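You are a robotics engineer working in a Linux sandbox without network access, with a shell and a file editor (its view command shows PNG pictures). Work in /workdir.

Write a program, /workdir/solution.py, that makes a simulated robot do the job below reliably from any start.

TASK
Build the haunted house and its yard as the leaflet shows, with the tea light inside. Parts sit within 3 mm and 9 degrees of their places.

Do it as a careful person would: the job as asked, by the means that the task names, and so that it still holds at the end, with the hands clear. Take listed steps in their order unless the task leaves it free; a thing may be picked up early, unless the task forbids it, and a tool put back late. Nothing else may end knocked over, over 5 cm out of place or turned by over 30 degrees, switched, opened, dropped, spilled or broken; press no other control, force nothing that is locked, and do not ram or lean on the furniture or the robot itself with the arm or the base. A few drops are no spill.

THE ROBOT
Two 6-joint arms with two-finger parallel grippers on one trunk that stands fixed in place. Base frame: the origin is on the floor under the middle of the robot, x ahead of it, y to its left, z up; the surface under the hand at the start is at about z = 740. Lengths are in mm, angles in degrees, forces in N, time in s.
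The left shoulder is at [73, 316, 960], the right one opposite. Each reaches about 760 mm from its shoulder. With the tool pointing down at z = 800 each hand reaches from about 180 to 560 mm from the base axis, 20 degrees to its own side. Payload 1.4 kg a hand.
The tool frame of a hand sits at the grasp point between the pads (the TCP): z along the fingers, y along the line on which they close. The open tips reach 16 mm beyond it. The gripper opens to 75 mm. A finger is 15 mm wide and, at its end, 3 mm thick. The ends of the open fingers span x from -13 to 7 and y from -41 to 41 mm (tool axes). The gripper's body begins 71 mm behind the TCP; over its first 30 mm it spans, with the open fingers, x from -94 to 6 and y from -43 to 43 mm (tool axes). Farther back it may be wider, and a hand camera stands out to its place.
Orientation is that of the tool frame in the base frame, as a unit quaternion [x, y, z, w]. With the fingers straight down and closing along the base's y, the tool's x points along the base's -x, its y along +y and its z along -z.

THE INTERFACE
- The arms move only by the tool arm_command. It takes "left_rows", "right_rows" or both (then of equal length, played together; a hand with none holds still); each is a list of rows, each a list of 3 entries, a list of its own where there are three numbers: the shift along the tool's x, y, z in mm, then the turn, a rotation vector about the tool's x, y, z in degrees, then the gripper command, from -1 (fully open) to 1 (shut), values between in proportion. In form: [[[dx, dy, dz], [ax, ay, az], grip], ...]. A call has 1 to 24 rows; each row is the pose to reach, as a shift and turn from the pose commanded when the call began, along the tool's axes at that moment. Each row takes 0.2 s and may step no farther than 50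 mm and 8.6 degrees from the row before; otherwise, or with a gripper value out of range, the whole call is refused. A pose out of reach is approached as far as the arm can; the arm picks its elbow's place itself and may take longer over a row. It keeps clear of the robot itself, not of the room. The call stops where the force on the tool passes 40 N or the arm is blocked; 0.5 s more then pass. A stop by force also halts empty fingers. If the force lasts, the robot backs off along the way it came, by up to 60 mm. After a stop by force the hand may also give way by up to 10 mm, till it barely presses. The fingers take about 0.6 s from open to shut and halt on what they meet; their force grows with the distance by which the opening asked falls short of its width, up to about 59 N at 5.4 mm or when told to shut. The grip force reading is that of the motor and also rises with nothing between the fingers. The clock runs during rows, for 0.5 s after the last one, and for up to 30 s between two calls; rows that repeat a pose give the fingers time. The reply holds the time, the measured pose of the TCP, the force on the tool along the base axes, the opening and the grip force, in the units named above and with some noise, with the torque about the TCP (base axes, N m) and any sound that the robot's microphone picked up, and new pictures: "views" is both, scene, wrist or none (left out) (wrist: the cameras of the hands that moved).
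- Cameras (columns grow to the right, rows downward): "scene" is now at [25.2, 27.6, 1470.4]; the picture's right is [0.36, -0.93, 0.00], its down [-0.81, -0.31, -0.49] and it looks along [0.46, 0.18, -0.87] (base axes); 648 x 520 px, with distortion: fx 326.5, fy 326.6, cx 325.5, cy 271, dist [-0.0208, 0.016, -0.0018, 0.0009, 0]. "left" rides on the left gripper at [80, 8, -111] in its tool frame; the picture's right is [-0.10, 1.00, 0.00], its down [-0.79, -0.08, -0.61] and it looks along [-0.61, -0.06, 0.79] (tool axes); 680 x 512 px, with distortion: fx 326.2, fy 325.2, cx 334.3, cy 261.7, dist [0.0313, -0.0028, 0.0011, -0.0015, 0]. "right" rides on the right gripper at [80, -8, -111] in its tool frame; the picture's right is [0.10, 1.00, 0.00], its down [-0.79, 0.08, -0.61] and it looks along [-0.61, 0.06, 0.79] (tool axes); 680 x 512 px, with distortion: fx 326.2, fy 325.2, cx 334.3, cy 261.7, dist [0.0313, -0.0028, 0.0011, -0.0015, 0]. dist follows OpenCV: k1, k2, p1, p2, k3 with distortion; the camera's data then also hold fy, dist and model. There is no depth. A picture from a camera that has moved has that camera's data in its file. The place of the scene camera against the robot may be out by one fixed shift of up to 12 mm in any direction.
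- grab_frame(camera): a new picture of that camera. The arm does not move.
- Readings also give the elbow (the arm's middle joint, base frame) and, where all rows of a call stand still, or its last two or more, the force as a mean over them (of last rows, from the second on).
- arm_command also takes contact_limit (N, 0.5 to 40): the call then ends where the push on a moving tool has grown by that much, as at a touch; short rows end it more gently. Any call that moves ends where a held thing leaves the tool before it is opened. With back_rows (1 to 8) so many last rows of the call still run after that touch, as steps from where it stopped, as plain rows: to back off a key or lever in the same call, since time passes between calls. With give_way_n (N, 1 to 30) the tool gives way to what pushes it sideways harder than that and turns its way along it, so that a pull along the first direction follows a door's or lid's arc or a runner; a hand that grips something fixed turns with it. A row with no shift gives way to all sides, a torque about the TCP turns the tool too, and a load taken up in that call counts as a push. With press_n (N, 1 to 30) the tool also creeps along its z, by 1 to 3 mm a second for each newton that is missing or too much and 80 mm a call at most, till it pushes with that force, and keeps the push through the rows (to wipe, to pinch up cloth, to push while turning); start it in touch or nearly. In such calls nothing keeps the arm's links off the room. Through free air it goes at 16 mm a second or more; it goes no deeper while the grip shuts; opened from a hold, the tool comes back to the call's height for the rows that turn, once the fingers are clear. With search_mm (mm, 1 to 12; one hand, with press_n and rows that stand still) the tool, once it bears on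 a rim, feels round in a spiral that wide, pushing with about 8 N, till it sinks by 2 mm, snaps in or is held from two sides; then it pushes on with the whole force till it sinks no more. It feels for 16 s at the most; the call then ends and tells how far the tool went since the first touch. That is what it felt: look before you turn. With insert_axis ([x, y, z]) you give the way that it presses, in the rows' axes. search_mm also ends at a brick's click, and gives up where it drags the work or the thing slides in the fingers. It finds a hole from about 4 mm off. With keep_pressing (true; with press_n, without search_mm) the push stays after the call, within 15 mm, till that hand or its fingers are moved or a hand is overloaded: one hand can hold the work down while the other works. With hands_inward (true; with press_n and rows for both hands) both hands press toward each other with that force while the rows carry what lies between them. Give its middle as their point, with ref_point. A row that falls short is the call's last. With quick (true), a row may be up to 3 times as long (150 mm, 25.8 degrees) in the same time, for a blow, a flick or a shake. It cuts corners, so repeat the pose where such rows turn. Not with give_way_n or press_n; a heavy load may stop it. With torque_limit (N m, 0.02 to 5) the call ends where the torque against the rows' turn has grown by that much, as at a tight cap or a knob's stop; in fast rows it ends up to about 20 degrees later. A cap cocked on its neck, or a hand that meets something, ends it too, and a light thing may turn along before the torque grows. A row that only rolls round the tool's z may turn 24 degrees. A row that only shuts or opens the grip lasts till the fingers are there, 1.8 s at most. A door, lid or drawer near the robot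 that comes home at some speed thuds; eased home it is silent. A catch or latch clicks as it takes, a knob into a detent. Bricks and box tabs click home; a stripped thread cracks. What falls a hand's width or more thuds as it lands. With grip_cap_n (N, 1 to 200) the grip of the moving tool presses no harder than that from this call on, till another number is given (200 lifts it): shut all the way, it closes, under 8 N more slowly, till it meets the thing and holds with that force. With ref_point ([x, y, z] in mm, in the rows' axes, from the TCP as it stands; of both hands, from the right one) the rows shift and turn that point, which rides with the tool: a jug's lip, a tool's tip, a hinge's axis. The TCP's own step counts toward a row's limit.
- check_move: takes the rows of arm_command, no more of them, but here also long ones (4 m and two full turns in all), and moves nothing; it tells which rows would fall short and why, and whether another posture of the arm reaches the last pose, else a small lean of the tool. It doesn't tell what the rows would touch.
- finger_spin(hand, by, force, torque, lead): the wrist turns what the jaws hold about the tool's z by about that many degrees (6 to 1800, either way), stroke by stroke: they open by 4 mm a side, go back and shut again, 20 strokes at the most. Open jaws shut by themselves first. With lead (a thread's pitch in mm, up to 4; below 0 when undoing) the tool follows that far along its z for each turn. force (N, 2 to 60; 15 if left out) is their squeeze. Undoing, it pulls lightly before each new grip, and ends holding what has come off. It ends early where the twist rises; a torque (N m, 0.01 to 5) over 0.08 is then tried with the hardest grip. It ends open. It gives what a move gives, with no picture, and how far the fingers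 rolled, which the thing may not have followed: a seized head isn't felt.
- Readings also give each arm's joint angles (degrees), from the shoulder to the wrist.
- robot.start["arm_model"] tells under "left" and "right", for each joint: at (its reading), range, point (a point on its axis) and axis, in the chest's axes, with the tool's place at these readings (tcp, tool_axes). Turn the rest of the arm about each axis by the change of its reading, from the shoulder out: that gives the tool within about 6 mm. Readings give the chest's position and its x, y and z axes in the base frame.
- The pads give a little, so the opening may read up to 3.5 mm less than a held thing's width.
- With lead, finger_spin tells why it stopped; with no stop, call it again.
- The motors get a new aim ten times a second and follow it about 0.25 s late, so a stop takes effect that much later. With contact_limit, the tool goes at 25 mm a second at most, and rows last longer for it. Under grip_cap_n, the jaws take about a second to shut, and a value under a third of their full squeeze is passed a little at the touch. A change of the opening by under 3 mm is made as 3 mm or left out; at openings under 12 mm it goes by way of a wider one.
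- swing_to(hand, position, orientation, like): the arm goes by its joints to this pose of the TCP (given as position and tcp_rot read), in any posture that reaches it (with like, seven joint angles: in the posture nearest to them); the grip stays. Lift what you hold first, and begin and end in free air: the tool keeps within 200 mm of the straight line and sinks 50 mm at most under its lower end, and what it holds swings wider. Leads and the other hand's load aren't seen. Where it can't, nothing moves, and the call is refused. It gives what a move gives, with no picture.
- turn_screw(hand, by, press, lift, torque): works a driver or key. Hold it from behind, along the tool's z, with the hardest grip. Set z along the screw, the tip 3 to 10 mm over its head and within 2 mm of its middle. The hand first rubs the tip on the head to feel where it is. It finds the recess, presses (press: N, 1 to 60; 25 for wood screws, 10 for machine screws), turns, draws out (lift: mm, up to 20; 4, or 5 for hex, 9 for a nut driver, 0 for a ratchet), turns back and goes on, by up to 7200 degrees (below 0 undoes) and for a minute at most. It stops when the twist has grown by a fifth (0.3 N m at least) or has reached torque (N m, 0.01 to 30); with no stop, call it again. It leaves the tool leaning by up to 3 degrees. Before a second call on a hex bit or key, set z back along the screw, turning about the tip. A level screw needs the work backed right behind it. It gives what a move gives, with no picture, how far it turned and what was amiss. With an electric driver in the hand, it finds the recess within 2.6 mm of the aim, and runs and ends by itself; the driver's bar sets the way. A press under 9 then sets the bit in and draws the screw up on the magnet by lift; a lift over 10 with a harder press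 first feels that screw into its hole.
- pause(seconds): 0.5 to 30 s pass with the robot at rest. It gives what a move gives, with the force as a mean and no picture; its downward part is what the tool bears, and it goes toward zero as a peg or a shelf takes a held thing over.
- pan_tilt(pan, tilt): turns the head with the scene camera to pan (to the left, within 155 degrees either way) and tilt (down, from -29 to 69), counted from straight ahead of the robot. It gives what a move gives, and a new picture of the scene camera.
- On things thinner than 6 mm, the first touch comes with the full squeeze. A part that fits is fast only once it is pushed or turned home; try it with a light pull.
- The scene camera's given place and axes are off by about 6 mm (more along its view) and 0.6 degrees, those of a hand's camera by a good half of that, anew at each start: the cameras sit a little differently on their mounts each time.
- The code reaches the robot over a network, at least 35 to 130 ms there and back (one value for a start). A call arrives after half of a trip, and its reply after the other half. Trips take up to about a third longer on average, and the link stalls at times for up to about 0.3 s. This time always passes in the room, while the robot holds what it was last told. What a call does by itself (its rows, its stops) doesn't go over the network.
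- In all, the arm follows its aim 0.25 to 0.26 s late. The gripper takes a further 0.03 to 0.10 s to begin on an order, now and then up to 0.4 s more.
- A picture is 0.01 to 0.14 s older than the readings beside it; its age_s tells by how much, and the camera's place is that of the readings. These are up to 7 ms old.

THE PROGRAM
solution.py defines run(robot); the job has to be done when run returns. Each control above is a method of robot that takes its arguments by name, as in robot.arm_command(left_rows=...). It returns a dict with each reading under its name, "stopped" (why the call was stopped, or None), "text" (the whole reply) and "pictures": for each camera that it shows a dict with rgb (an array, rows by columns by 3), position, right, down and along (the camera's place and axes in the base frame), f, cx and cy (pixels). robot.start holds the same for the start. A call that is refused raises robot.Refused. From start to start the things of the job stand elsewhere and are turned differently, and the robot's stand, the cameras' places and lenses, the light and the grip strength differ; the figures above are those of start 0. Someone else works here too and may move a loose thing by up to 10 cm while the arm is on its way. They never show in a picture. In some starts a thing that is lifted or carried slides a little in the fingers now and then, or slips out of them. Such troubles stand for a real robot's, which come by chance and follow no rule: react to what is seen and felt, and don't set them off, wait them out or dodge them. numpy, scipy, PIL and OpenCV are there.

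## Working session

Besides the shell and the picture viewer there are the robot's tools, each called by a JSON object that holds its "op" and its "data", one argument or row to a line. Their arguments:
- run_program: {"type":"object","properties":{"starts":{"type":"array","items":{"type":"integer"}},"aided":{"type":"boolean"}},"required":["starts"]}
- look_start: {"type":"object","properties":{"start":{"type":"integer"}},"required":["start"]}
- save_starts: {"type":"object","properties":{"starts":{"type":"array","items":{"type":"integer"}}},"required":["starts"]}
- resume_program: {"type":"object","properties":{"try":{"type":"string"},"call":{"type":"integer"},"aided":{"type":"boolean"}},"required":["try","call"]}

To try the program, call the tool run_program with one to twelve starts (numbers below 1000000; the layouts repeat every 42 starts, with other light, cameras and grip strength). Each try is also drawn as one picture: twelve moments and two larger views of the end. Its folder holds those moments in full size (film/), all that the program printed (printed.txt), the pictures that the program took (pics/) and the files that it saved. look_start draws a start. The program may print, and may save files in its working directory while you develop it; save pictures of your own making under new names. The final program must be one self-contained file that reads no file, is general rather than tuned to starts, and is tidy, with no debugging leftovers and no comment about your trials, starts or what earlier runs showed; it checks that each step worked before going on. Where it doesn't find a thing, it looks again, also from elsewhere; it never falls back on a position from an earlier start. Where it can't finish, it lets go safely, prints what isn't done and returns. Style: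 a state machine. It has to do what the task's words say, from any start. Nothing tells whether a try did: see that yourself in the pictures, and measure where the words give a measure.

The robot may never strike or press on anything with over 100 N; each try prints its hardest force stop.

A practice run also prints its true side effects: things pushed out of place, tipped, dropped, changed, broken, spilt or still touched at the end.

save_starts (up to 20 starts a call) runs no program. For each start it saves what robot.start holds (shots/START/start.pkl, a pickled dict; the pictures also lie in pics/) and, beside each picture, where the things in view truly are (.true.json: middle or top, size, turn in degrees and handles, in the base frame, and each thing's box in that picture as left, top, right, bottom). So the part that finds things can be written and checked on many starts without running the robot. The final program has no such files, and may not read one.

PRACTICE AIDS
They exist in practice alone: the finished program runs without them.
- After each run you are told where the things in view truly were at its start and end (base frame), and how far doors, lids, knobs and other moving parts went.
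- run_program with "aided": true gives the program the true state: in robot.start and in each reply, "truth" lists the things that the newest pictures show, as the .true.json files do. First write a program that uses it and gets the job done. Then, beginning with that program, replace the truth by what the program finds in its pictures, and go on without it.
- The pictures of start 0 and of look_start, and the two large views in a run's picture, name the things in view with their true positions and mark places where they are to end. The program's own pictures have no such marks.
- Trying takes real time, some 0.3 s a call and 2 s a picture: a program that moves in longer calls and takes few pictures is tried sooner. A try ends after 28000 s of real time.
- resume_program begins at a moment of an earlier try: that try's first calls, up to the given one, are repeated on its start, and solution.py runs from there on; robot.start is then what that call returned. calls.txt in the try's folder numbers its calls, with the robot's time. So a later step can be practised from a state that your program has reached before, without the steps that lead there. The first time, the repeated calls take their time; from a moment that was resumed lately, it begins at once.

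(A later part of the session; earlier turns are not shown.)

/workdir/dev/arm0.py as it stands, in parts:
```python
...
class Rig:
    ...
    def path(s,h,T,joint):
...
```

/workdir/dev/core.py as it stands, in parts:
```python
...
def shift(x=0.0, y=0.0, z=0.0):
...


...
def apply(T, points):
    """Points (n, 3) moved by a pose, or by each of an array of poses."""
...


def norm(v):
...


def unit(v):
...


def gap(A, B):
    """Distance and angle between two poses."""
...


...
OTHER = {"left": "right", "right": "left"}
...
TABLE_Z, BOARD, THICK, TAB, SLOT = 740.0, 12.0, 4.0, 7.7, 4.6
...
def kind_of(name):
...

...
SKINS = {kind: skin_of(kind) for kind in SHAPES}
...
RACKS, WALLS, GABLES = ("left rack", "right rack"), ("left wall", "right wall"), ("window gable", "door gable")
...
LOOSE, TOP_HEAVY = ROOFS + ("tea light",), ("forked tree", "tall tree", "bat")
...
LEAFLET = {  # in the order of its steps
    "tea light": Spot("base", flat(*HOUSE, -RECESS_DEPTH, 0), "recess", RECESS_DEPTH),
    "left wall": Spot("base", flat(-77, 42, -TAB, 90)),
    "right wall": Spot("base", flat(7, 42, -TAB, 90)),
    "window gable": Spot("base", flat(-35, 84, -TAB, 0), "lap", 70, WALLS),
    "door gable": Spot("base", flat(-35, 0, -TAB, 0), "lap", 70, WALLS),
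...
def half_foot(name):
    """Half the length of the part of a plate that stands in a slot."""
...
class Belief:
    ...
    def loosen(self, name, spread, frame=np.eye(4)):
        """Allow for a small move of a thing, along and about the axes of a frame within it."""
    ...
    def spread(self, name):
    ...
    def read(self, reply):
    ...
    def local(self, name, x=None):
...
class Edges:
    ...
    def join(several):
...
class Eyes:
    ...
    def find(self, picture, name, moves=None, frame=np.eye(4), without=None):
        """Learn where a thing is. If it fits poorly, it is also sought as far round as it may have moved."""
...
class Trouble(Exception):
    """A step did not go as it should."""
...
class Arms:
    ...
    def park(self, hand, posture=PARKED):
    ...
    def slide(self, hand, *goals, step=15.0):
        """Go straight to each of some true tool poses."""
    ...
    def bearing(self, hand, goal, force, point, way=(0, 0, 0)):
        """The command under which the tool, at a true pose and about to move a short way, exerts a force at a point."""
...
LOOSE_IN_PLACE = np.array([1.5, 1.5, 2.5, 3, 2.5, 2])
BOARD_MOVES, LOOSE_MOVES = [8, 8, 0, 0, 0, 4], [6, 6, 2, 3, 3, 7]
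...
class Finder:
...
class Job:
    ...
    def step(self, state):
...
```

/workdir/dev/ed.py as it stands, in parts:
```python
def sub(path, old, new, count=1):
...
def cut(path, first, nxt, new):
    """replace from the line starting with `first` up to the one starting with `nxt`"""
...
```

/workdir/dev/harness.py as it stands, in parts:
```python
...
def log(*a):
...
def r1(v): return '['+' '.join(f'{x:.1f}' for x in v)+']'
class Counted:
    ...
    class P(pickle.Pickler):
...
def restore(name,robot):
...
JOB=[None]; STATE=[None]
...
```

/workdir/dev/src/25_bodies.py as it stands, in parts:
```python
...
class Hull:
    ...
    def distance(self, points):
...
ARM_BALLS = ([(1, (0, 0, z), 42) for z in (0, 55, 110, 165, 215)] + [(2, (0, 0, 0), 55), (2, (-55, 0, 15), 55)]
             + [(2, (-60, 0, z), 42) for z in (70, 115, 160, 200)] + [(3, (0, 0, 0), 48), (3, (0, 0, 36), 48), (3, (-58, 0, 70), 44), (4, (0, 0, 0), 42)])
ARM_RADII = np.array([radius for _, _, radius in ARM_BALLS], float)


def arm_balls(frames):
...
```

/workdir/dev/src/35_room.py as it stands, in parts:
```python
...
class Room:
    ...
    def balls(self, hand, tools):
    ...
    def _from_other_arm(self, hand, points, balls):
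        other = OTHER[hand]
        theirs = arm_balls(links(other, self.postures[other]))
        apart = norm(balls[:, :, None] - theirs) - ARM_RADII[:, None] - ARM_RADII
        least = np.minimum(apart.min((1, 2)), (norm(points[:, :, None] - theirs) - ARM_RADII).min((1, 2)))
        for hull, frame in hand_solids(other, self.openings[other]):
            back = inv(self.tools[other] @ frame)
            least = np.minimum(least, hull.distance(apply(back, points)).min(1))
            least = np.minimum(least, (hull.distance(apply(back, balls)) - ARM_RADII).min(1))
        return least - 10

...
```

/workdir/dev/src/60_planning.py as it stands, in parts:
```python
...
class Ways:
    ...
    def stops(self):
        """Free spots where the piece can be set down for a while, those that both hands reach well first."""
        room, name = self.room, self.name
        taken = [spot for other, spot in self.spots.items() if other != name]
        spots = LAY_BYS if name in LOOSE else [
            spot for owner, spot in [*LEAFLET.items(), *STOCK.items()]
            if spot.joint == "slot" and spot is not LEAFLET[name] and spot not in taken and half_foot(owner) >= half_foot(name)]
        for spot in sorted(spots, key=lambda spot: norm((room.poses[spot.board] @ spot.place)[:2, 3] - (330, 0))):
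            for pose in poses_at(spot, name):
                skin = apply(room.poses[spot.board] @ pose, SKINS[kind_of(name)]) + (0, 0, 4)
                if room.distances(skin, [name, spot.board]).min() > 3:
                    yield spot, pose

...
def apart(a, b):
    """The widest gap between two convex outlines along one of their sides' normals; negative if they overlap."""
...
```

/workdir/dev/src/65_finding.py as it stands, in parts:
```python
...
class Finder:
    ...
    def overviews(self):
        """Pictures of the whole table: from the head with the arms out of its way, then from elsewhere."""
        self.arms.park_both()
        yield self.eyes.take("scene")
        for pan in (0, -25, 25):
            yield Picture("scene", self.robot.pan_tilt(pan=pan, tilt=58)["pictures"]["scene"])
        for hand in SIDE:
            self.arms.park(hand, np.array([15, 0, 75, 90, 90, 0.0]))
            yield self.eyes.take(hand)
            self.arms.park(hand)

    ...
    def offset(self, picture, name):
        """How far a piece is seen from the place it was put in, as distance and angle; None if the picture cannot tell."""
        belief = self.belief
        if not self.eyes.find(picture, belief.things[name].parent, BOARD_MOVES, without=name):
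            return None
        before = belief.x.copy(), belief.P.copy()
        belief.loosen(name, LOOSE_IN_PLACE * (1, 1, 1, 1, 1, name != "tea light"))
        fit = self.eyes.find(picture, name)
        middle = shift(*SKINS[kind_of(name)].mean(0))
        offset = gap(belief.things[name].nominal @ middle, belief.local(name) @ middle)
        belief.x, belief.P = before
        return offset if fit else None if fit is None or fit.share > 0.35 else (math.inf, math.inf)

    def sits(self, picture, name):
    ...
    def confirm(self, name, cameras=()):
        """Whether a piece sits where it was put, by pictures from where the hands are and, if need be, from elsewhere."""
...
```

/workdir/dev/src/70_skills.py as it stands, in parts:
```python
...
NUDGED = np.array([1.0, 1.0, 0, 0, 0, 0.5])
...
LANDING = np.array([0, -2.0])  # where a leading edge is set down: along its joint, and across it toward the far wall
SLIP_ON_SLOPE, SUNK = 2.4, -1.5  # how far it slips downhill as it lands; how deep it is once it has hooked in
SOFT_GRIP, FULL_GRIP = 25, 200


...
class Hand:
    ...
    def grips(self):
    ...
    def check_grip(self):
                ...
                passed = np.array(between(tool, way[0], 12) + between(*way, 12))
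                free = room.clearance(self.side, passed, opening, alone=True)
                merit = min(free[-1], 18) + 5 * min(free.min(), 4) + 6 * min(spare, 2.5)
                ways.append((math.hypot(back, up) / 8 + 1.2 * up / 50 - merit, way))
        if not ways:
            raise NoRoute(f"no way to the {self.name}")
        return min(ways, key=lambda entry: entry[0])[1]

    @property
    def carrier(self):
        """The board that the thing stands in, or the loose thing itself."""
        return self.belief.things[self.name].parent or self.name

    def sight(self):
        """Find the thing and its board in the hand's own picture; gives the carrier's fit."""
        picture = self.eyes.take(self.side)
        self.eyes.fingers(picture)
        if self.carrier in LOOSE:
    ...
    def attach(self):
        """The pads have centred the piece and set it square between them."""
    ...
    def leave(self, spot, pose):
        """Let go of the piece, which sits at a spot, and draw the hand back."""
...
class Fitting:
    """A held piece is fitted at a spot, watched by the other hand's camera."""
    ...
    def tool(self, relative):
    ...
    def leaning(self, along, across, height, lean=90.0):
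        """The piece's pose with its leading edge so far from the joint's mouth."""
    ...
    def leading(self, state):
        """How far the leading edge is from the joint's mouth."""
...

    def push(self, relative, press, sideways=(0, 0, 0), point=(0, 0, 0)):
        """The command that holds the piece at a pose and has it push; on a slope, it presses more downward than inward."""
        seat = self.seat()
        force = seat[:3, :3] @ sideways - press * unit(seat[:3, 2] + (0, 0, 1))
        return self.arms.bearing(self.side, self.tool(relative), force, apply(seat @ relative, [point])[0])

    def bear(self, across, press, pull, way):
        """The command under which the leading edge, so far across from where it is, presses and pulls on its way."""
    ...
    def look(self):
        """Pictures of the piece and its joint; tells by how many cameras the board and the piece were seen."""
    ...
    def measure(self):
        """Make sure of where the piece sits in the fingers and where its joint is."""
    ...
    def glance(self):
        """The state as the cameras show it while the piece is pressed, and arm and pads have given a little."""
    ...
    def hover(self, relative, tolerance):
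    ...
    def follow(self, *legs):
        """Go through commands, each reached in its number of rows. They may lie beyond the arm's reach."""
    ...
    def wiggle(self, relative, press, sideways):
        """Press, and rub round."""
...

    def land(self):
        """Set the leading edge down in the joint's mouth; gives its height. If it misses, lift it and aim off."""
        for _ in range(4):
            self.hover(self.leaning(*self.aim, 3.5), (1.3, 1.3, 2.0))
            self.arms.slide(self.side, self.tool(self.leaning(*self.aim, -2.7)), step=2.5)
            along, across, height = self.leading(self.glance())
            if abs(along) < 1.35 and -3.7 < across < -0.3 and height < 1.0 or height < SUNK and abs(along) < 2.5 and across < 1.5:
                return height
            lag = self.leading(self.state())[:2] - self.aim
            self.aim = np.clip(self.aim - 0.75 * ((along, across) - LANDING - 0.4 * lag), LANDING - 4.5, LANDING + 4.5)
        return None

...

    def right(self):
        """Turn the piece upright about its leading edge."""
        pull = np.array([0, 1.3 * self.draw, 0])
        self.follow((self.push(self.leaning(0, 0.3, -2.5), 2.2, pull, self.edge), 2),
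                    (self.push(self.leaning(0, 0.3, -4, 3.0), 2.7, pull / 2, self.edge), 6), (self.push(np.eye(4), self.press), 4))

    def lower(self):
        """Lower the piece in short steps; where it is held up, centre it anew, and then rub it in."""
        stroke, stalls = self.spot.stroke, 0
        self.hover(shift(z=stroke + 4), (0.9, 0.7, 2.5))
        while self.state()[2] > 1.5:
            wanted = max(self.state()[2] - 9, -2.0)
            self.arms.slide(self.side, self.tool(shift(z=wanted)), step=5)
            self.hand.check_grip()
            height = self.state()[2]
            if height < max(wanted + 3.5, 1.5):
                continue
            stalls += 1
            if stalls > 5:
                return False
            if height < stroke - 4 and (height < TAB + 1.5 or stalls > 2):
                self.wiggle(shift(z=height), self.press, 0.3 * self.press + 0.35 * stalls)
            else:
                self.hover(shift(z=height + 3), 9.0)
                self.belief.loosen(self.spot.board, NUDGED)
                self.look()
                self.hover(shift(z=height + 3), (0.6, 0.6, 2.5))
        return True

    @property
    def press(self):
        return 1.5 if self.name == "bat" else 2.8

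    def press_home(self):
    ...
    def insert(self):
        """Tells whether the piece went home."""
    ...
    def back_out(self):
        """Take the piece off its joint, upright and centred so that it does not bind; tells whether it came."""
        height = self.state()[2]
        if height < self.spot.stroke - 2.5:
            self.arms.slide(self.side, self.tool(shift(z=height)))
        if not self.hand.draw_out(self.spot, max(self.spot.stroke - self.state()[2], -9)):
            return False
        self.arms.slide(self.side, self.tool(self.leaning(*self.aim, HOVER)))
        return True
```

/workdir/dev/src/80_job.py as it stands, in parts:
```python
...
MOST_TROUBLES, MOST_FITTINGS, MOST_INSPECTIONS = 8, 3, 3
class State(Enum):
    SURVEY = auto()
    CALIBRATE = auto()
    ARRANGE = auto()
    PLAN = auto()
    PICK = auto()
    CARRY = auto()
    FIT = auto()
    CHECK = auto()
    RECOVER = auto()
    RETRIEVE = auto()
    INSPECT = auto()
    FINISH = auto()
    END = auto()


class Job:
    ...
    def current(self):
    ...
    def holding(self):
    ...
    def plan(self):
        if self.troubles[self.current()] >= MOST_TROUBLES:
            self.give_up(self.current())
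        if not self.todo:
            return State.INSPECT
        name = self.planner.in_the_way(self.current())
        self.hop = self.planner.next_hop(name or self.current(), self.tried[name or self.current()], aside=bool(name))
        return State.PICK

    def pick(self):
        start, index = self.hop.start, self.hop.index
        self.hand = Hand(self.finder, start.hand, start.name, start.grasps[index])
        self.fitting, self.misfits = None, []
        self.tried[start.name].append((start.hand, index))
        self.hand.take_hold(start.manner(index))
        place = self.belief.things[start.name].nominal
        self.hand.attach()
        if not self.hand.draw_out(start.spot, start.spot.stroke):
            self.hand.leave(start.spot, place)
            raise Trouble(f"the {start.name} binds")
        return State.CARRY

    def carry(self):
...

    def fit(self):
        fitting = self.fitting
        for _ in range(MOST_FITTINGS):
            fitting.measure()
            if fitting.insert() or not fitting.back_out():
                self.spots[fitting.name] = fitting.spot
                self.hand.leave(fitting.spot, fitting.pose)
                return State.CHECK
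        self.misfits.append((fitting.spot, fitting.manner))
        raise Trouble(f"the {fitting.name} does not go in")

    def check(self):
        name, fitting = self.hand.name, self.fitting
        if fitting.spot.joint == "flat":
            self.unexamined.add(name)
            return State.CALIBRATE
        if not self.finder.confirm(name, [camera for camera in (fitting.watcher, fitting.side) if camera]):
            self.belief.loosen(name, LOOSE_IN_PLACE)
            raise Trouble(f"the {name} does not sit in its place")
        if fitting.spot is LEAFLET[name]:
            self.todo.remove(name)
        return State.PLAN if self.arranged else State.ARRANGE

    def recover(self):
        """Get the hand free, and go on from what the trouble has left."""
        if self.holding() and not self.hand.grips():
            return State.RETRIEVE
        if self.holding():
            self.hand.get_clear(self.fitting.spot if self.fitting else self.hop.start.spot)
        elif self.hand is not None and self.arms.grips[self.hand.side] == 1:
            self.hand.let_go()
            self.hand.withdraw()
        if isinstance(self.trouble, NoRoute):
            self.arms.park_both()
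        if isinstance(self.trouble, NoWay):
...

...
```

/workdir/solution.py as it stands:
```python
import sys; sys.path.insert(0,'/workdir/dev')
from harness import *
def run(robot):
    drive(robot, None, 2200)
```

```bash
cd /workdir/dev; rm -rf src_bak_024; cp -r src src_bak_024; python3 - <<'E'
from ed import *
# inter-arm berth
sub('src/25_bodies.py','''ARM_RADII = np.array([radius for _, _, radius in ARM_BALLS], float)
''','''ARM_RADII = np.array([radius for _, _, radius in ARM_BALLS], float)
ARM_BERTHS = ARM_RADII + ([0] * 5 + [30] * 2 + [12] * 4 + [0] * 4)  # the robot keeps the other arm well off an elbow
''')
sub('src/35_room.py','''        apart = norm(balls[:, :, None] - theirs) - ARM_RADII[:, None] - ARM_RADII
        least = np.minimum(apart.min((1, 2)), (norm(points[:, :, None] - theirs) - ARM_RADII).min((1, 2)))
''','''        between_arms = norm(balls[:, :, None] - theirs) - ARM_BERTHS[:, None] - ARM_BERTHS
        least = np.minimum(between_arms.min((1, 2)), (norm(points[:, :, None] - theirs) - ARM_BERTHS).min((1, 2)))
''')
sub('src/35_room.py','''(hull.distance(apply(back, balls)) - ARM_RADII).min(1))''','''(hull.distance(apply(back, balls)) - ARM_BERTHS).min(1))''')
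sub('src/65_finding.py','np.array([15, 0, 75, 90, 90, 0.0])','np.array([15, 0, 80, 80, 90, 0.0])')
# a picture must tell the height
sub('src/65_finding.py','''        offset = gap(belief.things[name].nominal @ middle, belief.local(name) @ middle)
        belief.x, belief.P = before
        return offset if fit else None if fit is None or fit.share > 0.35 else (math.inf, math.inf)
''','''        offset, doubt = gap(belief.things[name].nominal @ middle, belief.local(name) @ middle), belief.spread(name)[2]
        belief.x, belief.P = before
        if fit:
            return offset if doubt < 1.2 else None
        return None if fit is None or fit.share > 0.35 else (math.inf, math.inf)
''')
# stops
sub('src/60_planning.py','''            if spot.joint == "slot" and spot is not LEAFLET[name] and spot not in taken and half_foot(owner) >= half_foot(name)]
''','''            if spot.joint == "slot" and spot is not LEAFLET[name] and spot not in taken and half_foot(owner) >= half_foot(name)
            and (spot.board == "base" or owner == name or name not in TOP_HEAVY)]
''')
S='src/70_skills.py'
sub(S,'''    def push(self, relative, press, sideways=(0, 0, 0), point=(0, 0, 0)):
        """The command that holds the piece at a pose and has it push; on a slope, it presses more downward than inward."""
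        seat = self.seat()
        force = seat[:3, :3] @ sideways - press * unit(seat[:3, 2] + (0, 0, 1))
        return self.arms.bearing(self.side, self.tool(relative), force, apply(seat @ relative, [point])[0])
''','''    def engaged(self):
        """Whether the piece is so deep in a cross-lap that it might take its mates along if it were drawn out."""
        state = self.state()
        return self.spot.joint == "lap" and state[2] < self.spot.stroke / 2 - 3 and norm(state[:2]) < 9

    def push(self, relative, press, sideways=(0, 0, 0), point=(0, 0, 0), way=(0, 0, 0)):
        """The command that holds the piece at a pose and has it push; on a slope, it presses more downward than inward."""
        seat = self.seat()
        force = seat[:3, :3] @ sideways - press * unit(seat[:3, 2] + (0, 0, 1))
        return self.arms.bearing(self.side, self.tool(relative), force, apply(seat @ relative, [point])[0], seat[:3, :3] @ way)
''')
cut(S,'    def land(self):','    def right(self):','''    def sweep(self, height, first):
        """Slide the piece's foot to and fro across its slot, under a light press."""
        self.follow(*((self.push(shift(0, way, height), press, (0, 1.7 * way, 0), way=(0, 3 * way, -1)), rows)
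                      for way, press, rows in ((0, 1.3, 2), (first, 1.3, 5), (-first, 1.3, 9), (0, self.press, 4))))

    def land(self):
        """Set the leading edge down in the joint's mouth; gives its height. If it misses, lift it and aim off."""
        dipped = -0.6 if self.spot.joint == "slot" else SUNK
        for _ in range(4):
            self.hover(self.leaning(*self.aim, 3.5), (1.3, 1.3, 2.0))
            self.arms.slide(self.side, self.tool(self.leaning(*self.aim, -2.7)), step=2.5)
            along, across, height = self.leading(self.glance())
            if abs(along) < 1.45 and -3.7 < across < -0.3 and height < 1.5 or height < dipped and abs(along) < 2.0 and across < 1.2:
                return height
            lag = self.leading(self.state())[:2] - self.aim
            self.aim = np.clip(self.aim - 0.75 * ((along, across) - LANDING - 0.4 * lag), LANDING - 4.5, LANDING + 4.5)
        return None

    def hook(self, height):
        """Draw the leading edge, lightly pressed, against the joint's far wall; tells whether it has caught there."""
        down, onward = (0, 0, -3), (0, 3, 1.5)
        for pull in (1.2, 2.0, 2.8):
            if height < SUNK:
                break
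            before, drawn = self.leading(self.state())[2], self.bear(2.5, 1.1, pull, onward)
            self.follow((self.bear(0, 1.2, 0, down), 2), (drawn, 4), (drawn, 1), (self.bear(2.5, 2.6, pull / 2, down), 3))
            along, across, height = (0, 0, -3) if self.leading(self.state())[2] < before - 2.2 else self.leading(self.glance())
            if abs(along) > 2.7 or across > 3:
                return False
            if self.spot.joint == "slot" and across > -1.1:  # a slot is too narrow for a leaning edge to sink far
                return across < 1.5
        return height < SUNK

''')
cut(S,'    def lower(self):','    @property\n    def press','''    def lower(self):
        """Lower the piece in short steps; where it is held up, centre it anew, or rub it in."""
        stroke, stalls = self.spot.stroke, 0
        if not self.engaged():
            self.hover(shift(z=stroke + 4), (0.9, 0.7, 2.5))
        while self.state()[2] > 1.5:
            wanted = max(self.state()[2] - 9, -2.0)
            self.arms.slide(self.side, self.tool(shift(z=wanted)), step=5)
            self.hand.check_grip()
            height = self.state()[2]
            if height < max(wanted + 3.5, 1.5):
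                continue
            stalls, (_, across, seen) = stalls + 1, self.glance()[:3]
            if seen < 1.6 or stalls > MOST_STALLS:
                return seen < 1.6
            if self.name in GABLES and seen < TAB + 2.5 and stalls % 2:
                self.sweep(height, -math.copysign(1, across))
            elif seen < stroke - 4 and (seen < TAB + 2.5 or stalls % 3 == 0):
                self.wiggle(shift(z=height), self.press, 0.3 * self.press + 0.35 * min(stalls, 4))
            else:
                self.hover(shift(z=height + 3), 9.0)
                self.belief.loosen(self.spot.board, NUDGED)
                self.look()
                self.hover(shift(z=height + 3), (0.6, 0.6, 2.5))
        return True

''')
sub(S,'''        height = self.state()[2]
        if height < self.spot.stroke - 2.5:
''','''        height = self.state()[2]
        if self.engaged():
            self.arms.slide(self.side, self.tool(shift(z=height + 2)))
            return True
        if height < self.spot.stroke - 2.5:
''')
sub(S,'''        """Take the piece off its joint, upright and centred so that it does not bind; tells whether it came."""''',
'''        """Take the piece off its joint, upright and centred so that it does not bind; tells whether it came.

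        Deep in a cross-lap it is only eased.
        """''')
sub(S,'SOFT_GRIP, FULL_GRIP = 25, 200\n','SOFT_GRIP, FULL_GRIP, MOST_STALLS = 25, 200, 8\n')
J='src/80_job.py'
sub(J,'    FIT = auto()\n','    FIT = auto()\n    RELEASE = auto()\n')
sub(J,'''            return State.INSPECT
        name = self.planner''','''            return State.INSPECT
        if self.spots[self.current()] is LEAFLET[self.current()] and self.finder.confirm(self.current()):
            self.todo.remove(self.current())
            return State.PLAN
        name = self.planner''')
sub(J,'''        self.hand.attach()
        if not''','''        self.hand.attach()
        if self.spots[start.name] is LEAFLET[start.name] and start.spot.joint == "lap":
            self.fitting = Fitting(self.hand, LEAFLET[start.name], place, 0)
            if self.fitting.engaged():
                return State.FIT
        if not''')
cut(J,'    def fit(self):','    def check(self):','''    def fit(self):
        fitting = self.fitting
        for _ in range(MOST_FITTINGS):
            fitting.measure()
            if fitting.insert() or not fitting.back_out():
                return State.RELEASE
        self.misfits.append((fitting.spot, fitting.manner))
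        raise Trouble(f"the {fitting.name} does not go in")

    def release(self):
        self.spots[self.hand.name] = self.fitting.spot
        self.hand.leave(self.fitting.spot, self.fitting.pose)
        return State.CHECK

''')
sub(J,'''        if self.holding() and not self.hand.grips():
            return State.RETRIEVE
        if self.holding():
''','''        if isinstance(self.trouble, NoRoute) and self.hand is not None:
            with suppress(NoRoute):
                self.arms.park(OTHER[self.hand.side])
        if self.holding() and not self.hand.grips():
            return State.RETRIEVE
        if self.holding() and self.fitting and self.fitting.engaged():
            return State.RELEASE
        if self.holding():
''')
E
cat fake.py | head -80; cat smoke.py; cat build.sh
```

```text
"""offline stand-in for the robot: kinematics only, eyes answer from the truth"""
import os; os.environ['OMP_NUM_THREADS']='1'; os.environ['OPENBLAS_NUM_THREADS']='1'
from load import *
cv2.setNumThreads(1)
class Refused(Exception): pass
class Fake:
    Refused=Refused
    def __init__(s,k,seed=0):
        s.start=pickle.load(open(f'/workdir/shots/{k}/start.pkl','rb')); s.rng=np.random.default_rng(k+100*seed)
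        W=s.W=Belief(); W.read(s.start); W.x=np.sqrt(np.diag(W.P))*np.clip(s.rng.normal(size=len(W.x)),-2,2)
        for h in SIDE: W.x[W.blocks[h,'wobble']]=0
        F,rel=pickle.load(open(f'/workdir/dev/lay/{k}.pkl','rb'))
        if k in (23,40): rel=pickle.load(open('/workdir/dev/lay/0.pkl','rb'))[1]
        for n in BOARDS: W.put(n,None,F[n],[0]*6)
        for n,sp in STOCK.items(): W.put(n,sp.board,sp.place,[0]*6)
        for n in LOOSE:
            T=F['right rack']@rel[n]; W.put(n,None,flat(*T[:2,3],752,heading(T)),[0]*6)
        s.cmd={h:W.arms[h].reading for h in SIDE}; s.t=0; s.calls=0; s.pics=0; s.held={h:None for h in SIDE}; s.job=None; s.hits={}; s.events=[]
    def reply(s):
        r={'stopped':None,'t':s.t}
        for h,a in s.W.arms.items():
            r|={h+'_position':a.reading[:3,3],h+'_tcp_rot':Rotation.from_matrix(a.reading[:3,:3]).as_quat(),h+'_joint angles':np.insert(a.joints,2,0),h+'_grip_width':a.opening,h+'_contact_force':[0,0,0]}
        return r
    def place(s,h,T):
        q=backward(h,T)
        if slack(q)<-1.5: return False
        s.W.arms[h].reading,s.W.arms[h].joints=T,q; return True
    def arm_command(s,left_rows=None,right_rows=None,**o):
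        h,rows=('left',left_rows) if left_rows else ('right',right_rows); W=s.W; c0=s.cmd[h]; a=W.arms[h]; last=c0; extra={}
        assert 1<=len(rows)<=24
        state=s.job.state.name; tools=[]
        for d,w,g in rows:
            T=c0@twist([*d,*w]); dd,aa=gap(last,T); assert dd<=50 and aa<=8.6 and -1<=g<=1,(dd,aa,g); last=T; s.cmd[h]=T
            qc=backward(h,T); q=np.clip(a.joints,qc-STICTION,qc+STICTION)
            if slack(qc)<-1.5 or not s.place(h,forward(h,q)): extra={'reach':'short'}; s.cmd[h]=a.reading; break
            n=s.held[h]; f=s.job.fitting
            if n and state=='FIT':
                seat=W.pose(f.spot.board)@f.pose; e=untwist(inv(seat)@W.pose(n))
                if e[2]<f.spot.stroke-.5:
                    e[2]=max(e[2],f.spot.stroke-1.5 if abs(e[3])>6 else 0); e[:2]=0
                    s.place(h,forward(h,W.posture(h,seat@twist(e)@inv(W.local(n))))) or s.events.append('clamp')
            want=(1-g)*37.5
            if g==1 and not n and a.opening>1:
                H=s.job.hand; e=untwist(inv(W.pose(h))@W.pose(H.name)@H.grasp.pose)
                if H.name=='tea light': e[3:]=0
                if norm(e[:3])<9 and norm(e[3:])<9:
                    n=s.held[h]=H.name; a.opening=H.grasp.width-.8
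                    if state=='ARRANGE' and n!='base': n=s.held[h]=W.things[n].parent
                    W.attach(n,h,[0]*6)
                else: s.events.append(f'missed {H.name} {e}')
            if n and g<1:
                s.held[h]=None; T=W.pose(n)
                if n in BOARDS: W.put(n,None,flat(*T[:2,3],752,heading(T)),[0]*6)
                elif f is not None and state=='FIT':
                    if n=='tea light': W.put(n,f.spot.board,f.pose,[0]*6)
                    else:
                        e=gap(W.pose(f.spot.board)@f.pose,T)
                        if e[0]>4 or e[1]>5: s.events.append(f'released off {n} {e}')
                        W.put(n,f.spot.board,f.pose,[0]*6)
                else: s.events.append(f'let go {n}'); W.attach(n,None,[0]*6)
            if not s.held[h]: a.opening=want
            tools.append(W.pose(h))
        if tools and s.held[h] not in BOARDS:
            R=Room(W); tools=np.array(tools); fine=s.job.arms.fine
            if fine and s.held[h]: R.loads[h]=[]
            if s.held[h] and state=='ARRANGE': R.loads[h]=[]
            skip=[s.held[h]] if s.held[h] else []
            c=R.clearance(h,tools,skip=skip).min()
            if c<(-0.5 if fine else 1.5):
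                pts=apply(tools,R.skin(h,a.opening)).reshape(-1,3); d={n:R.distances(pts,[m for m in R.poses if m!=n]).min() for n in R.poses if n not in skip+R.loads[h]}
                d['arm']=R.from_other_arm(h,tools).min(); who=min(d,key=d.get)
                k=f'{state} {s.job.current()} {h[0]} {"fine" if fine else "travel"} {who if d[who]<c+1 else "?"}'; s.hits[k]=round(min(float(c),s.hits.get(k,9)),1)
        s.t+=0.2*len(rows)+0.6; s.calls+=1
        return s.reply()|extra
    def grab_frame(s,camera): s.t+=.15; s.calls+=1; s.pics+=1; return {'pictures':{camera:s.start['pictures'][camera]}}
    def pan_tilt(s,pan,tilt): s.t+=1.5; return s.grab_frame('scene')
_thing=Eyes.thing; _travel=Arms.travel
def thing(self,picture,name,*a,**k):
    self.flabel=name
    try: return _thing(self,picture,name,*a,**k)
"""smoke.py K : runs /workdir/solution.py on the offline stand-in"""
import sys,os,shutil
k=int(sys.argv[1]); d=f'/tmp/smoke/start{k}'; shutil.rmtree(d,ignore_errors=True); os.makedirs(d)
sys.path[:0]=['/workdir/dev','/workdir']
import fake
os.chdir(d)
import solution, harness
R=fake.Fake(k)
class Proxy:
    def __getattr__(s,a): return harness.STATE[0] if a=='state' else getattr(harness.JOB[0],a)
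R.job=Proxy()
solution.run(R)
print('t',round(R.t),'calls',R.calls,R.hits,R.events[:5])
#!/bin/bash
# concatenates the sources into core.py
cd /workdir/dev
python - <<'PY'
import glob,re
parts=[open(f).read().strip('\n') for f in sorted(glob.glob('src/*.py'))]
open('core.py','w').write('\n\n\n'.join(parts)+'\n')
PY
```

```bash
cd /workdir/dev; nproc; free -g | head -2; cat load.py; ls *.py | tr '\n' ' '; ls ../runs/024_start198 | grep -v fit_ | head -20; cat ../runs/024_start198/pics/$(ls ../runs/024_start198/pics | grep json | sed -n 8p); sed -n 1,45p src/40_vision.py
```

```text
2
               total        used        free      shared  buff/cache   available
Mem:               3           0           3           0           0           3
import glob, sys, pickle, time
sys.path.insert(0,'/workdir/dev')
from core import *
import core
np.set_printoptions(precision=2,suppress=True,linewidth=170)
from mont import *
def draw(pic,T,edges,im=None,k=2,col=(0,255,0)):
    if im is None: im=cv2.resize(np.uint8(np.clip(pic.rgb,0,255)),None,fx=k,fy=k,interpolation=cv2.INTER_CUBIC)
    px=pic.project(apply(T,edges.points))
    for (u,v),kn in zip(px,edges.known):
        u,v=int(round((u+.5)*k-.5)),int(round((v+.5)*k-.5))
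        if 0<=u<im.shape[1]-1 and 0<=v<im.shape[0]-1: im[v:v+k,u:u+k]=col if kn else (0,200,255)
    return im
def orth(pic,T,x0,x1,y0,y1,res,z=0,tick=10):
    X,Y=np.meshgrid(np.arange(x0,x1+1e-6,res),np.arange(y1,y0-1e-6,-res))
    uv=pic.project(apply(T,np.c_[X.ravel(),Y.ravel(),np.full(X.size,z)])).reshape(X.shape+(2,)).astype(np.float32)
    im=np.uint8(np.clip(cv2.remap(pic.rgb,uv[...,0],uv[...,1],cv2.INTER_CUBIC),0,255))
    if tick:
        for x in range(int(np.ceil(x0/tick))*tick,int(x1)+1,tick): im[::5,min(int(round((x-x0)/res)),im.shape[1]-1)]=(255,0,0) if x==0 else (0,160,255)
        for y in range(int(np.ceil(y0/tick))*tick,int(y1)+1,tick): im[min(int(round((y1-y)/res)),im.shape[0]-1),::5]=(255,0,0) if y==0 else (0,160,255)
    return im
def true_frames(t):
    """rack and base poses from a truth list"""
    by=lambda n:[np.array(x['centre'][:2]) for x in t if x['name']==n]
    out={'base':flat(*t[0]['centre'][:2],752,t[0]['yaw'])}
    names={'left rack':[('left wall',1),('right wall',2),('window gable',3),('door gable',4),('ridge',5),('bat',6),('forked tree',7),('tall tree',8)],
           'right rack':[('left gravestone',9),('right gravestone',10),('ghost',11),('pumpkin',12),('left fence',13),('right fence',14)]}
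    for r,l in names.items():
        a=np.array([complex(*STOCK[n].place[:2,3]) for n,i in l]); b=np.array([complex(*t[i]['centre'][:2]) for n,i in l])
        w=((a-a.mean()).conj()*(b-b.mean())).sum(); w/=abs(w); o=b.mean()-w*a.mean()
        out[r]=flat(o.real,o.imag,752,math.degrees(np.angle(w)))
    x=t[15]; out['roof']=flat(*x['centre'][:2],753,x['yaw'])@shift(-4.9)
    return out
def true_start(k):
    import json
    return json.load(open(f'/workdir/shots/{k}/pics/000_scene.true.json'))['things']
def load_pic(path):
    import json
    from PIL import Image
    d={k:np.array(v) if isinstance(v,list) else v for k,v in json.load(open(path[:-4]+'.json')).items()}
    d['rgb']=np.array(Image.open(path)); return Picture(path[:-4].split('_')[-1],d)
arm0.py basefit.py calfit.py core.py dr.py ed.py exp.py exp_hook.py exp_roof.py exptab.py f1.py f2.py fake.py fing.py fing2.py fing3.py flat.py flat2.py flat3.py flat4.py fric.py fric2.py fric3.py gl.py harness.py hk.py hk2.py hooks.py hov.py ia.py ins.py kin.py kinfit.py laps.py lay.py load.py m1.py m10.py m11.py m12.py m13.py m14.py m2.py m20.py m21.py m22.py m3.py m4.py m5.py m6.py m7.py m8.py m9.py mont.py o1.py plan.py reach.py reach2.py reach3.py runs.py sec.py shapes.py show.py smoke.py steps.py t_cal.py t_scene.py vis0.py why.py calls.pkl
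calls.txt
ck_0026.pkl
ck_0032.pkl
ck_0046.pkl
ck_0052.pkl
ck_0070.pkl
ck_0076.pkl
ck_0099.pkl
ck_0105.pkl
ck_0126.pkl
ck_0134.pkl
ck_0155.pkl
ck_0163.pkl
ck_0183.pkl
ck_0190.pkl
ck_0208.pkl
ck_0215.pkl
ck_0274.pkl
ck_0283.pkl
{"position": [328.5, 67.6, 966.2], "right": [0.4687, 0.7364, 0.4879], "down": [0.5172, -0.6765, 0.5243], "along": [0.7161, 0.0066, -0.698], "f": 326.2, "cx": 334.3, "cy": 261.7, "fy": 325.2, "dist": [0.0313, -0.0028, 0.0011, -0.0015, 0], "model": "radial", "age_s": 0.119}# --------------------------------------------------------------------------
# Seeing: the models' edges are fitted to the edges in a picture
# --------------------------------------------------------------------------


class Lens:
    def __init__(self, data):
        self.focal = np.array([data["f"], data.get("fy", data["f"])], float)
        self.centre = np.array([data["cx"], data["cy"]], float)
        self.dist = np.array(data.get("dist", np.zeros(5)), float)
        self.size = np.array(data["rgb"].shape[1::-1])

    def project(self, points):
        """Pixels of points given in the camera's frame."""
        depth = np.maximum(points[..., 2], 1.0)
        x, y = np.clip(points[..., 0] / depth, -2, 2), np.clip(points[..., 1] / depth, -2, 2)
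        k1, k2, p1, p2, k3 = self.dist
        r = x * x + y * y
        radial = 1 + r * (k1 + r * (k2 + r * k3))
        return self.centre + self.focal * np.stack([x * radial + 2 * p1 * x * y + p2 * (r + 2 * x * x),
                                                    y * radial + p1 * (r + 2 * y * y) + 2 * p2 * x * y], -1)

    def shows(self, pixels, border=5):
        return ((pixels > border) & (pixels < self.size - 1 - border)).all(-1)


class Picture(Lens):
    def __init__(self, camera, data):
        super().__init__(data)
        self.camera = camera
        u, _, v = np.linalg.svd(np.array([data["right"], data["down"], data["along"]], float).T)
        self.given = shift(*data["position"])
        self.given[:3, :3] = u @ v
        self.rgb = cv2.GaussianBlur(np.asarray(data["rgb"], np.float32), (0, 0), 0.7)
        self.light = (self.rgb.mean(2) + self.rgb.max(2)) / 2
        self._maps = {}

    def sample(self, image, pixels):
        pixels = pixels.astype(np.float32)
        return cv2.remap(image, pixels[..., 0], pixels[..., 1], cv2.INTER_CUBIC, borderMode=cv2.BORDER_REPLICATE)

    def edge_maps(self, blur):
        """Nearness to an edge: eight maps by the way it brightens, eight for colour edges of either way."""
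        if not self._maps:
            level = cv2.GaussianBlur(self.light, (0, 0), 2) + 40
```

```bash
cd /workdir/dev; cat > replay.py <<'E'
"""replay.py SRC_DIR RUN [hookfile]: feeds a recorded try to the code that made it"""
import sys,os,glob,json,pickle,shutil,types
src,run=sys.argv[1],glob.glob(f'/workdir/runs/{sys.argv[2]}')[0]
d=f'/tmp/replay/{sys.argv[2]}'; shutil.rmtree(d,ignore_errors=True); os.makedirs(d)
os.environ['OMP_NUM_THREADS']='1'; os.environ['OPENBLAS_NUM_THREADS']='1'
code='\n\n\n'.join(open(f).read().strip('\n') for f in sorted(glob.glob(f'/workdir/dev/{src}/*.py')))
open(d+'/core.py','w').write(code); core=types.ModuleType('core'); sys.modules['core']=core; exec(compile(code,d+'/core.py','exec'),core.__dict__)
sys.path.insert(0,'/workdir/dev'); os.chdir(d)
from harness import *
import harness
from PIL import Image
calls=pickle.load(open(run+'/calls.pkl','rb'))
pics=[p for p in sorted(glob.glob(run+'/pics/*.png'),key=lambda p:int(p.split('/')[-1].split('_')[0])) if not p.split('/')[-1].startswith('000')]
picof=dict(zip([c[0] for c in calls if c[1] in('grab_frame','pan_tilt')],pics))
def data(path):
    x={k:np.array(v) if isinstance(v,list) else v for k,v in json.load(open(path[:-4]+'.json')).items()}; x['rgb']=np.array(Image.open(path)); return x
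class Diverged(Exception): pass
class Rep:
    class Refused(Exception): pass
    def __init__(s,n): s.n=n; s.start=calls[n-1][3]
    def __getattr__(s,k):
        def g(**kw):
            n,kk,_,r=calls[s.n]; s.n+=1
            if kk!=k: raise Diverged(f'{n}: {k} for {kk}')
            return r|({'pictures':{picof[n][:-4].split('_')[-1]:data(picof[n])}} if n in picof else {})
        return g
if len(sys.argv)>3: exec(open('/workdir/dev/'+sys.argv[3]).read())
first,last=(int(v) for v in (sys.argv[4:6] or (0,99999)))
cks=[c for c in sorted(glob.glob(run+'/ck_*.pkl')) if first<=int(c[-8:-4])<=last]
for ck in cks:
    n=int(ck[-8:-4]); R=Counted(Rep(n),n); J,state,_=restore(ck,R); JOB[0]=J
    if state.name not in START: continue
    try:
        while True:
            STATE[0]=state; log(state.name,J.current()); state=J.step(state)
            if state.name in('PLAN','ARRANGE','CARRY','END','RECOVER','FINISH'): break
    except (Diverged,IndexError) as e: print('diverged',e)
E
cat > h_doubt.py <<'E'
START=('CARRY',)
def _offset(self,picture,name):
    belief=self.belief
    if not self.eyes.find(picture, belief.things[name].parent, BOARD_MOVES, without=name): print(name,picture.camera,'no board'); return None
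    before = belief.x.copy(), belief.P.copy()
    belief.loosen(name, LOOSE_IN_PLACE * (1, 1, 1, 1, 1, name != "tea light"))
    fit = self.eyes.find(picture, name)
    middle = shift(*SKINS[kind_of(name)].mean(0))
    offset = gap(belief.things[name].nominal @ middle, belief.local(name) @ middle)
    print(NOW[1],name,picture.camera,'own' if picture.camera==JOB[0].hand.side else '',bool(fit),r1(offset),'spread',r1(belief.spread(name)),flush=True)
    belief.x, belief.P = before
    return offset if fit else None if fit is None or fit.share > 0.35 else (math.inf, math.inf)
Finder.offset=_offset
E
(timeout 500 python3 replay.py src_bak_024 024_start198 h_doubt.py 0 520 > /tmp/r1.txt 2>&1 &) ; timeout 500 python3 replay.py src_bak_024 024_start199 h_doubt.py 0 520 > /tmp/r2.txt 2>&1; sleep 20; cat /tmp/r1.txt /tmp/r2.txt
```

```text
Traceback (most recent call last):
  File "/workdir/dev/replay.py", line 12, in <module>
    calls=pickle.load(open(run+'/calls.pkl','rb'))
                           ~~~^~~~~~~~~~~~~
TypeError: unsupported operand type(s) for +: 'function' and 'str'
Traceback (most recent call last):
  File "/workdir/dev/replay.py", line 12, in <module>
    calls=pickle.load(open(run+'/calls.pkl','rb'))
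                           ~~~^~~~~~~~~~~~~
TypeError: unsupported operand type(s) for +: 'function' and 'str'
```

```bash
cd /workdir/dev; sed -i "s/^src,run=/src,RUN=/; s/open(run+/open(RUN+/; s/glob(run+/glob(RUN+/g" replay.py
(timeout 500 python3 replay.py src_bak_024 024_start198 h_doubt.py 0 600 > /tmp/r1.txt 2>&1 &) ; timeout 500 python3 replay.py src_bak_024 024_start199 h_doubt.py 0 600 > /tmp/r2.txt 2>&1; sleep 20; cat /tmp/r1.txt /tmp/r2.txt
```

```text
70 tea light right  True [0.7 0.6] spread [1.0 0.9 0.4 0.5 0.5 0.4]
99 left wall right  True [0.2 0.5] spread [0.4 0.5 0.3 0.5 0.2 0.4]
126 right wall right  True [0.4 0.5] spread [0.3 0.4 0.2 0.3 0.2 0.4]
155 window gable right  True [0.4 0.1] spread [0.4 0.4 0.2 0.3 0.2 0.4]
183 door gable right  True [0.2 0.3] spread [0.3 0.4 0.2 0.3 0.1 0.3]
208 ridge right  True [1.0 0.3] spread [0.3 0.5 0.3 0.4 0.3 0.4]
274 left roof board right  True [0.6 0.3] spread [0.3 0.9 0.4 0.2 0.2 0.3]
308 right roof board left  True [0.7 0.5] spread [1.0 0.9 0.4 0.2 0.3 0.7]
332 bat right  True [0.5 0.7] spread [0.4 0.6 0.5 0.9 0.4 0.7]
638 fit: the forked tree does not go in
716 fit: the forked tree does not go in
diverged 479: arm_command for grab_frame
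diverged 545: arm_command for grab_frame
diverged 609: arm_command for grab_frame
85 tea light left  True [0.3 0.3] spread [0.3 1.1 1.1 0.8 1.0 0.4]
120 left wall right  True [0.3 0.5] spread [1.1 0.6 0.5 0.3 0.3 0.2]
155 right wall right  True [1.0 2.0] spread [0.9 0.9 0.7 0.7 0.4 0.5]
192 window gable right  True [0.5 0.8] spread [0.4 0.6 0.3 0.4 0.2 0.5]
230 door gable right  True [0.2 0.7] spread [0.4 0.6 0.5 0.4 0.2 0.4]
256 ridge right  True [0.9 0.8] spread [1.0 0.9 0.4 0.6 0.3 0.4]
281 left roof board left  True [0.4 0.4] spread [0.5 0.9 0.5 0.2 0.3 0.3]
312 right roof board left  True [1.0 0.5] spread [0.5 0.8 0.4 0.2 0.2 0.4]
336 bat right  True [0.9 0.9] spread [0.4 0.6 0.4 0.8 0.3 0.5]
727 fit: the forked tree does not go in
805 fit: the forked tree does not go in
diverged 474: arm_command for grab_frame
945 fit: the forked tree does not go in
1033 fit: the forked tree does not go in
```

```bash
cd /workdir/dev; sed -i 's/return offset if doubt < 1.2 else None/return offset if doubt < 1.4 else None/' src/65_finding.py; sed -i 's/2200/1650/' ../solution.py; sed -i "s/elif f is not None and state=='FIT':/elif f is not None and state in('FIT','RELEASE'):/" fake.py; ./build.sh; (python3 smoke.py 18 > /tmp/s1.txt 2>&1 &); python3 smoke.py 36 2>&1 | tail; sleep 45; tail /tmp/s1.txt
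```

```text
791 The haunted house and its yard are built.
t 791 calls 505 {'ARRANGE tea light l fine base': -5.6, 'FIT tea light l fine base': -1.4, 'RELEASE tea light l fine base': -4.2, 'RELEASE left roof board r fine base': -2.0} []
223 plan: no way to move the door gable
791 The haunted house and its yard are built.
t 791 calls 502 {'ARRANGE tea light l fine base': -5.6, 'FIT tea light r fine base': -1.6, 'RELEASE tea light r fine base': -4.9, 'RELEASE left gravestone r fine base': -0.9} []
```

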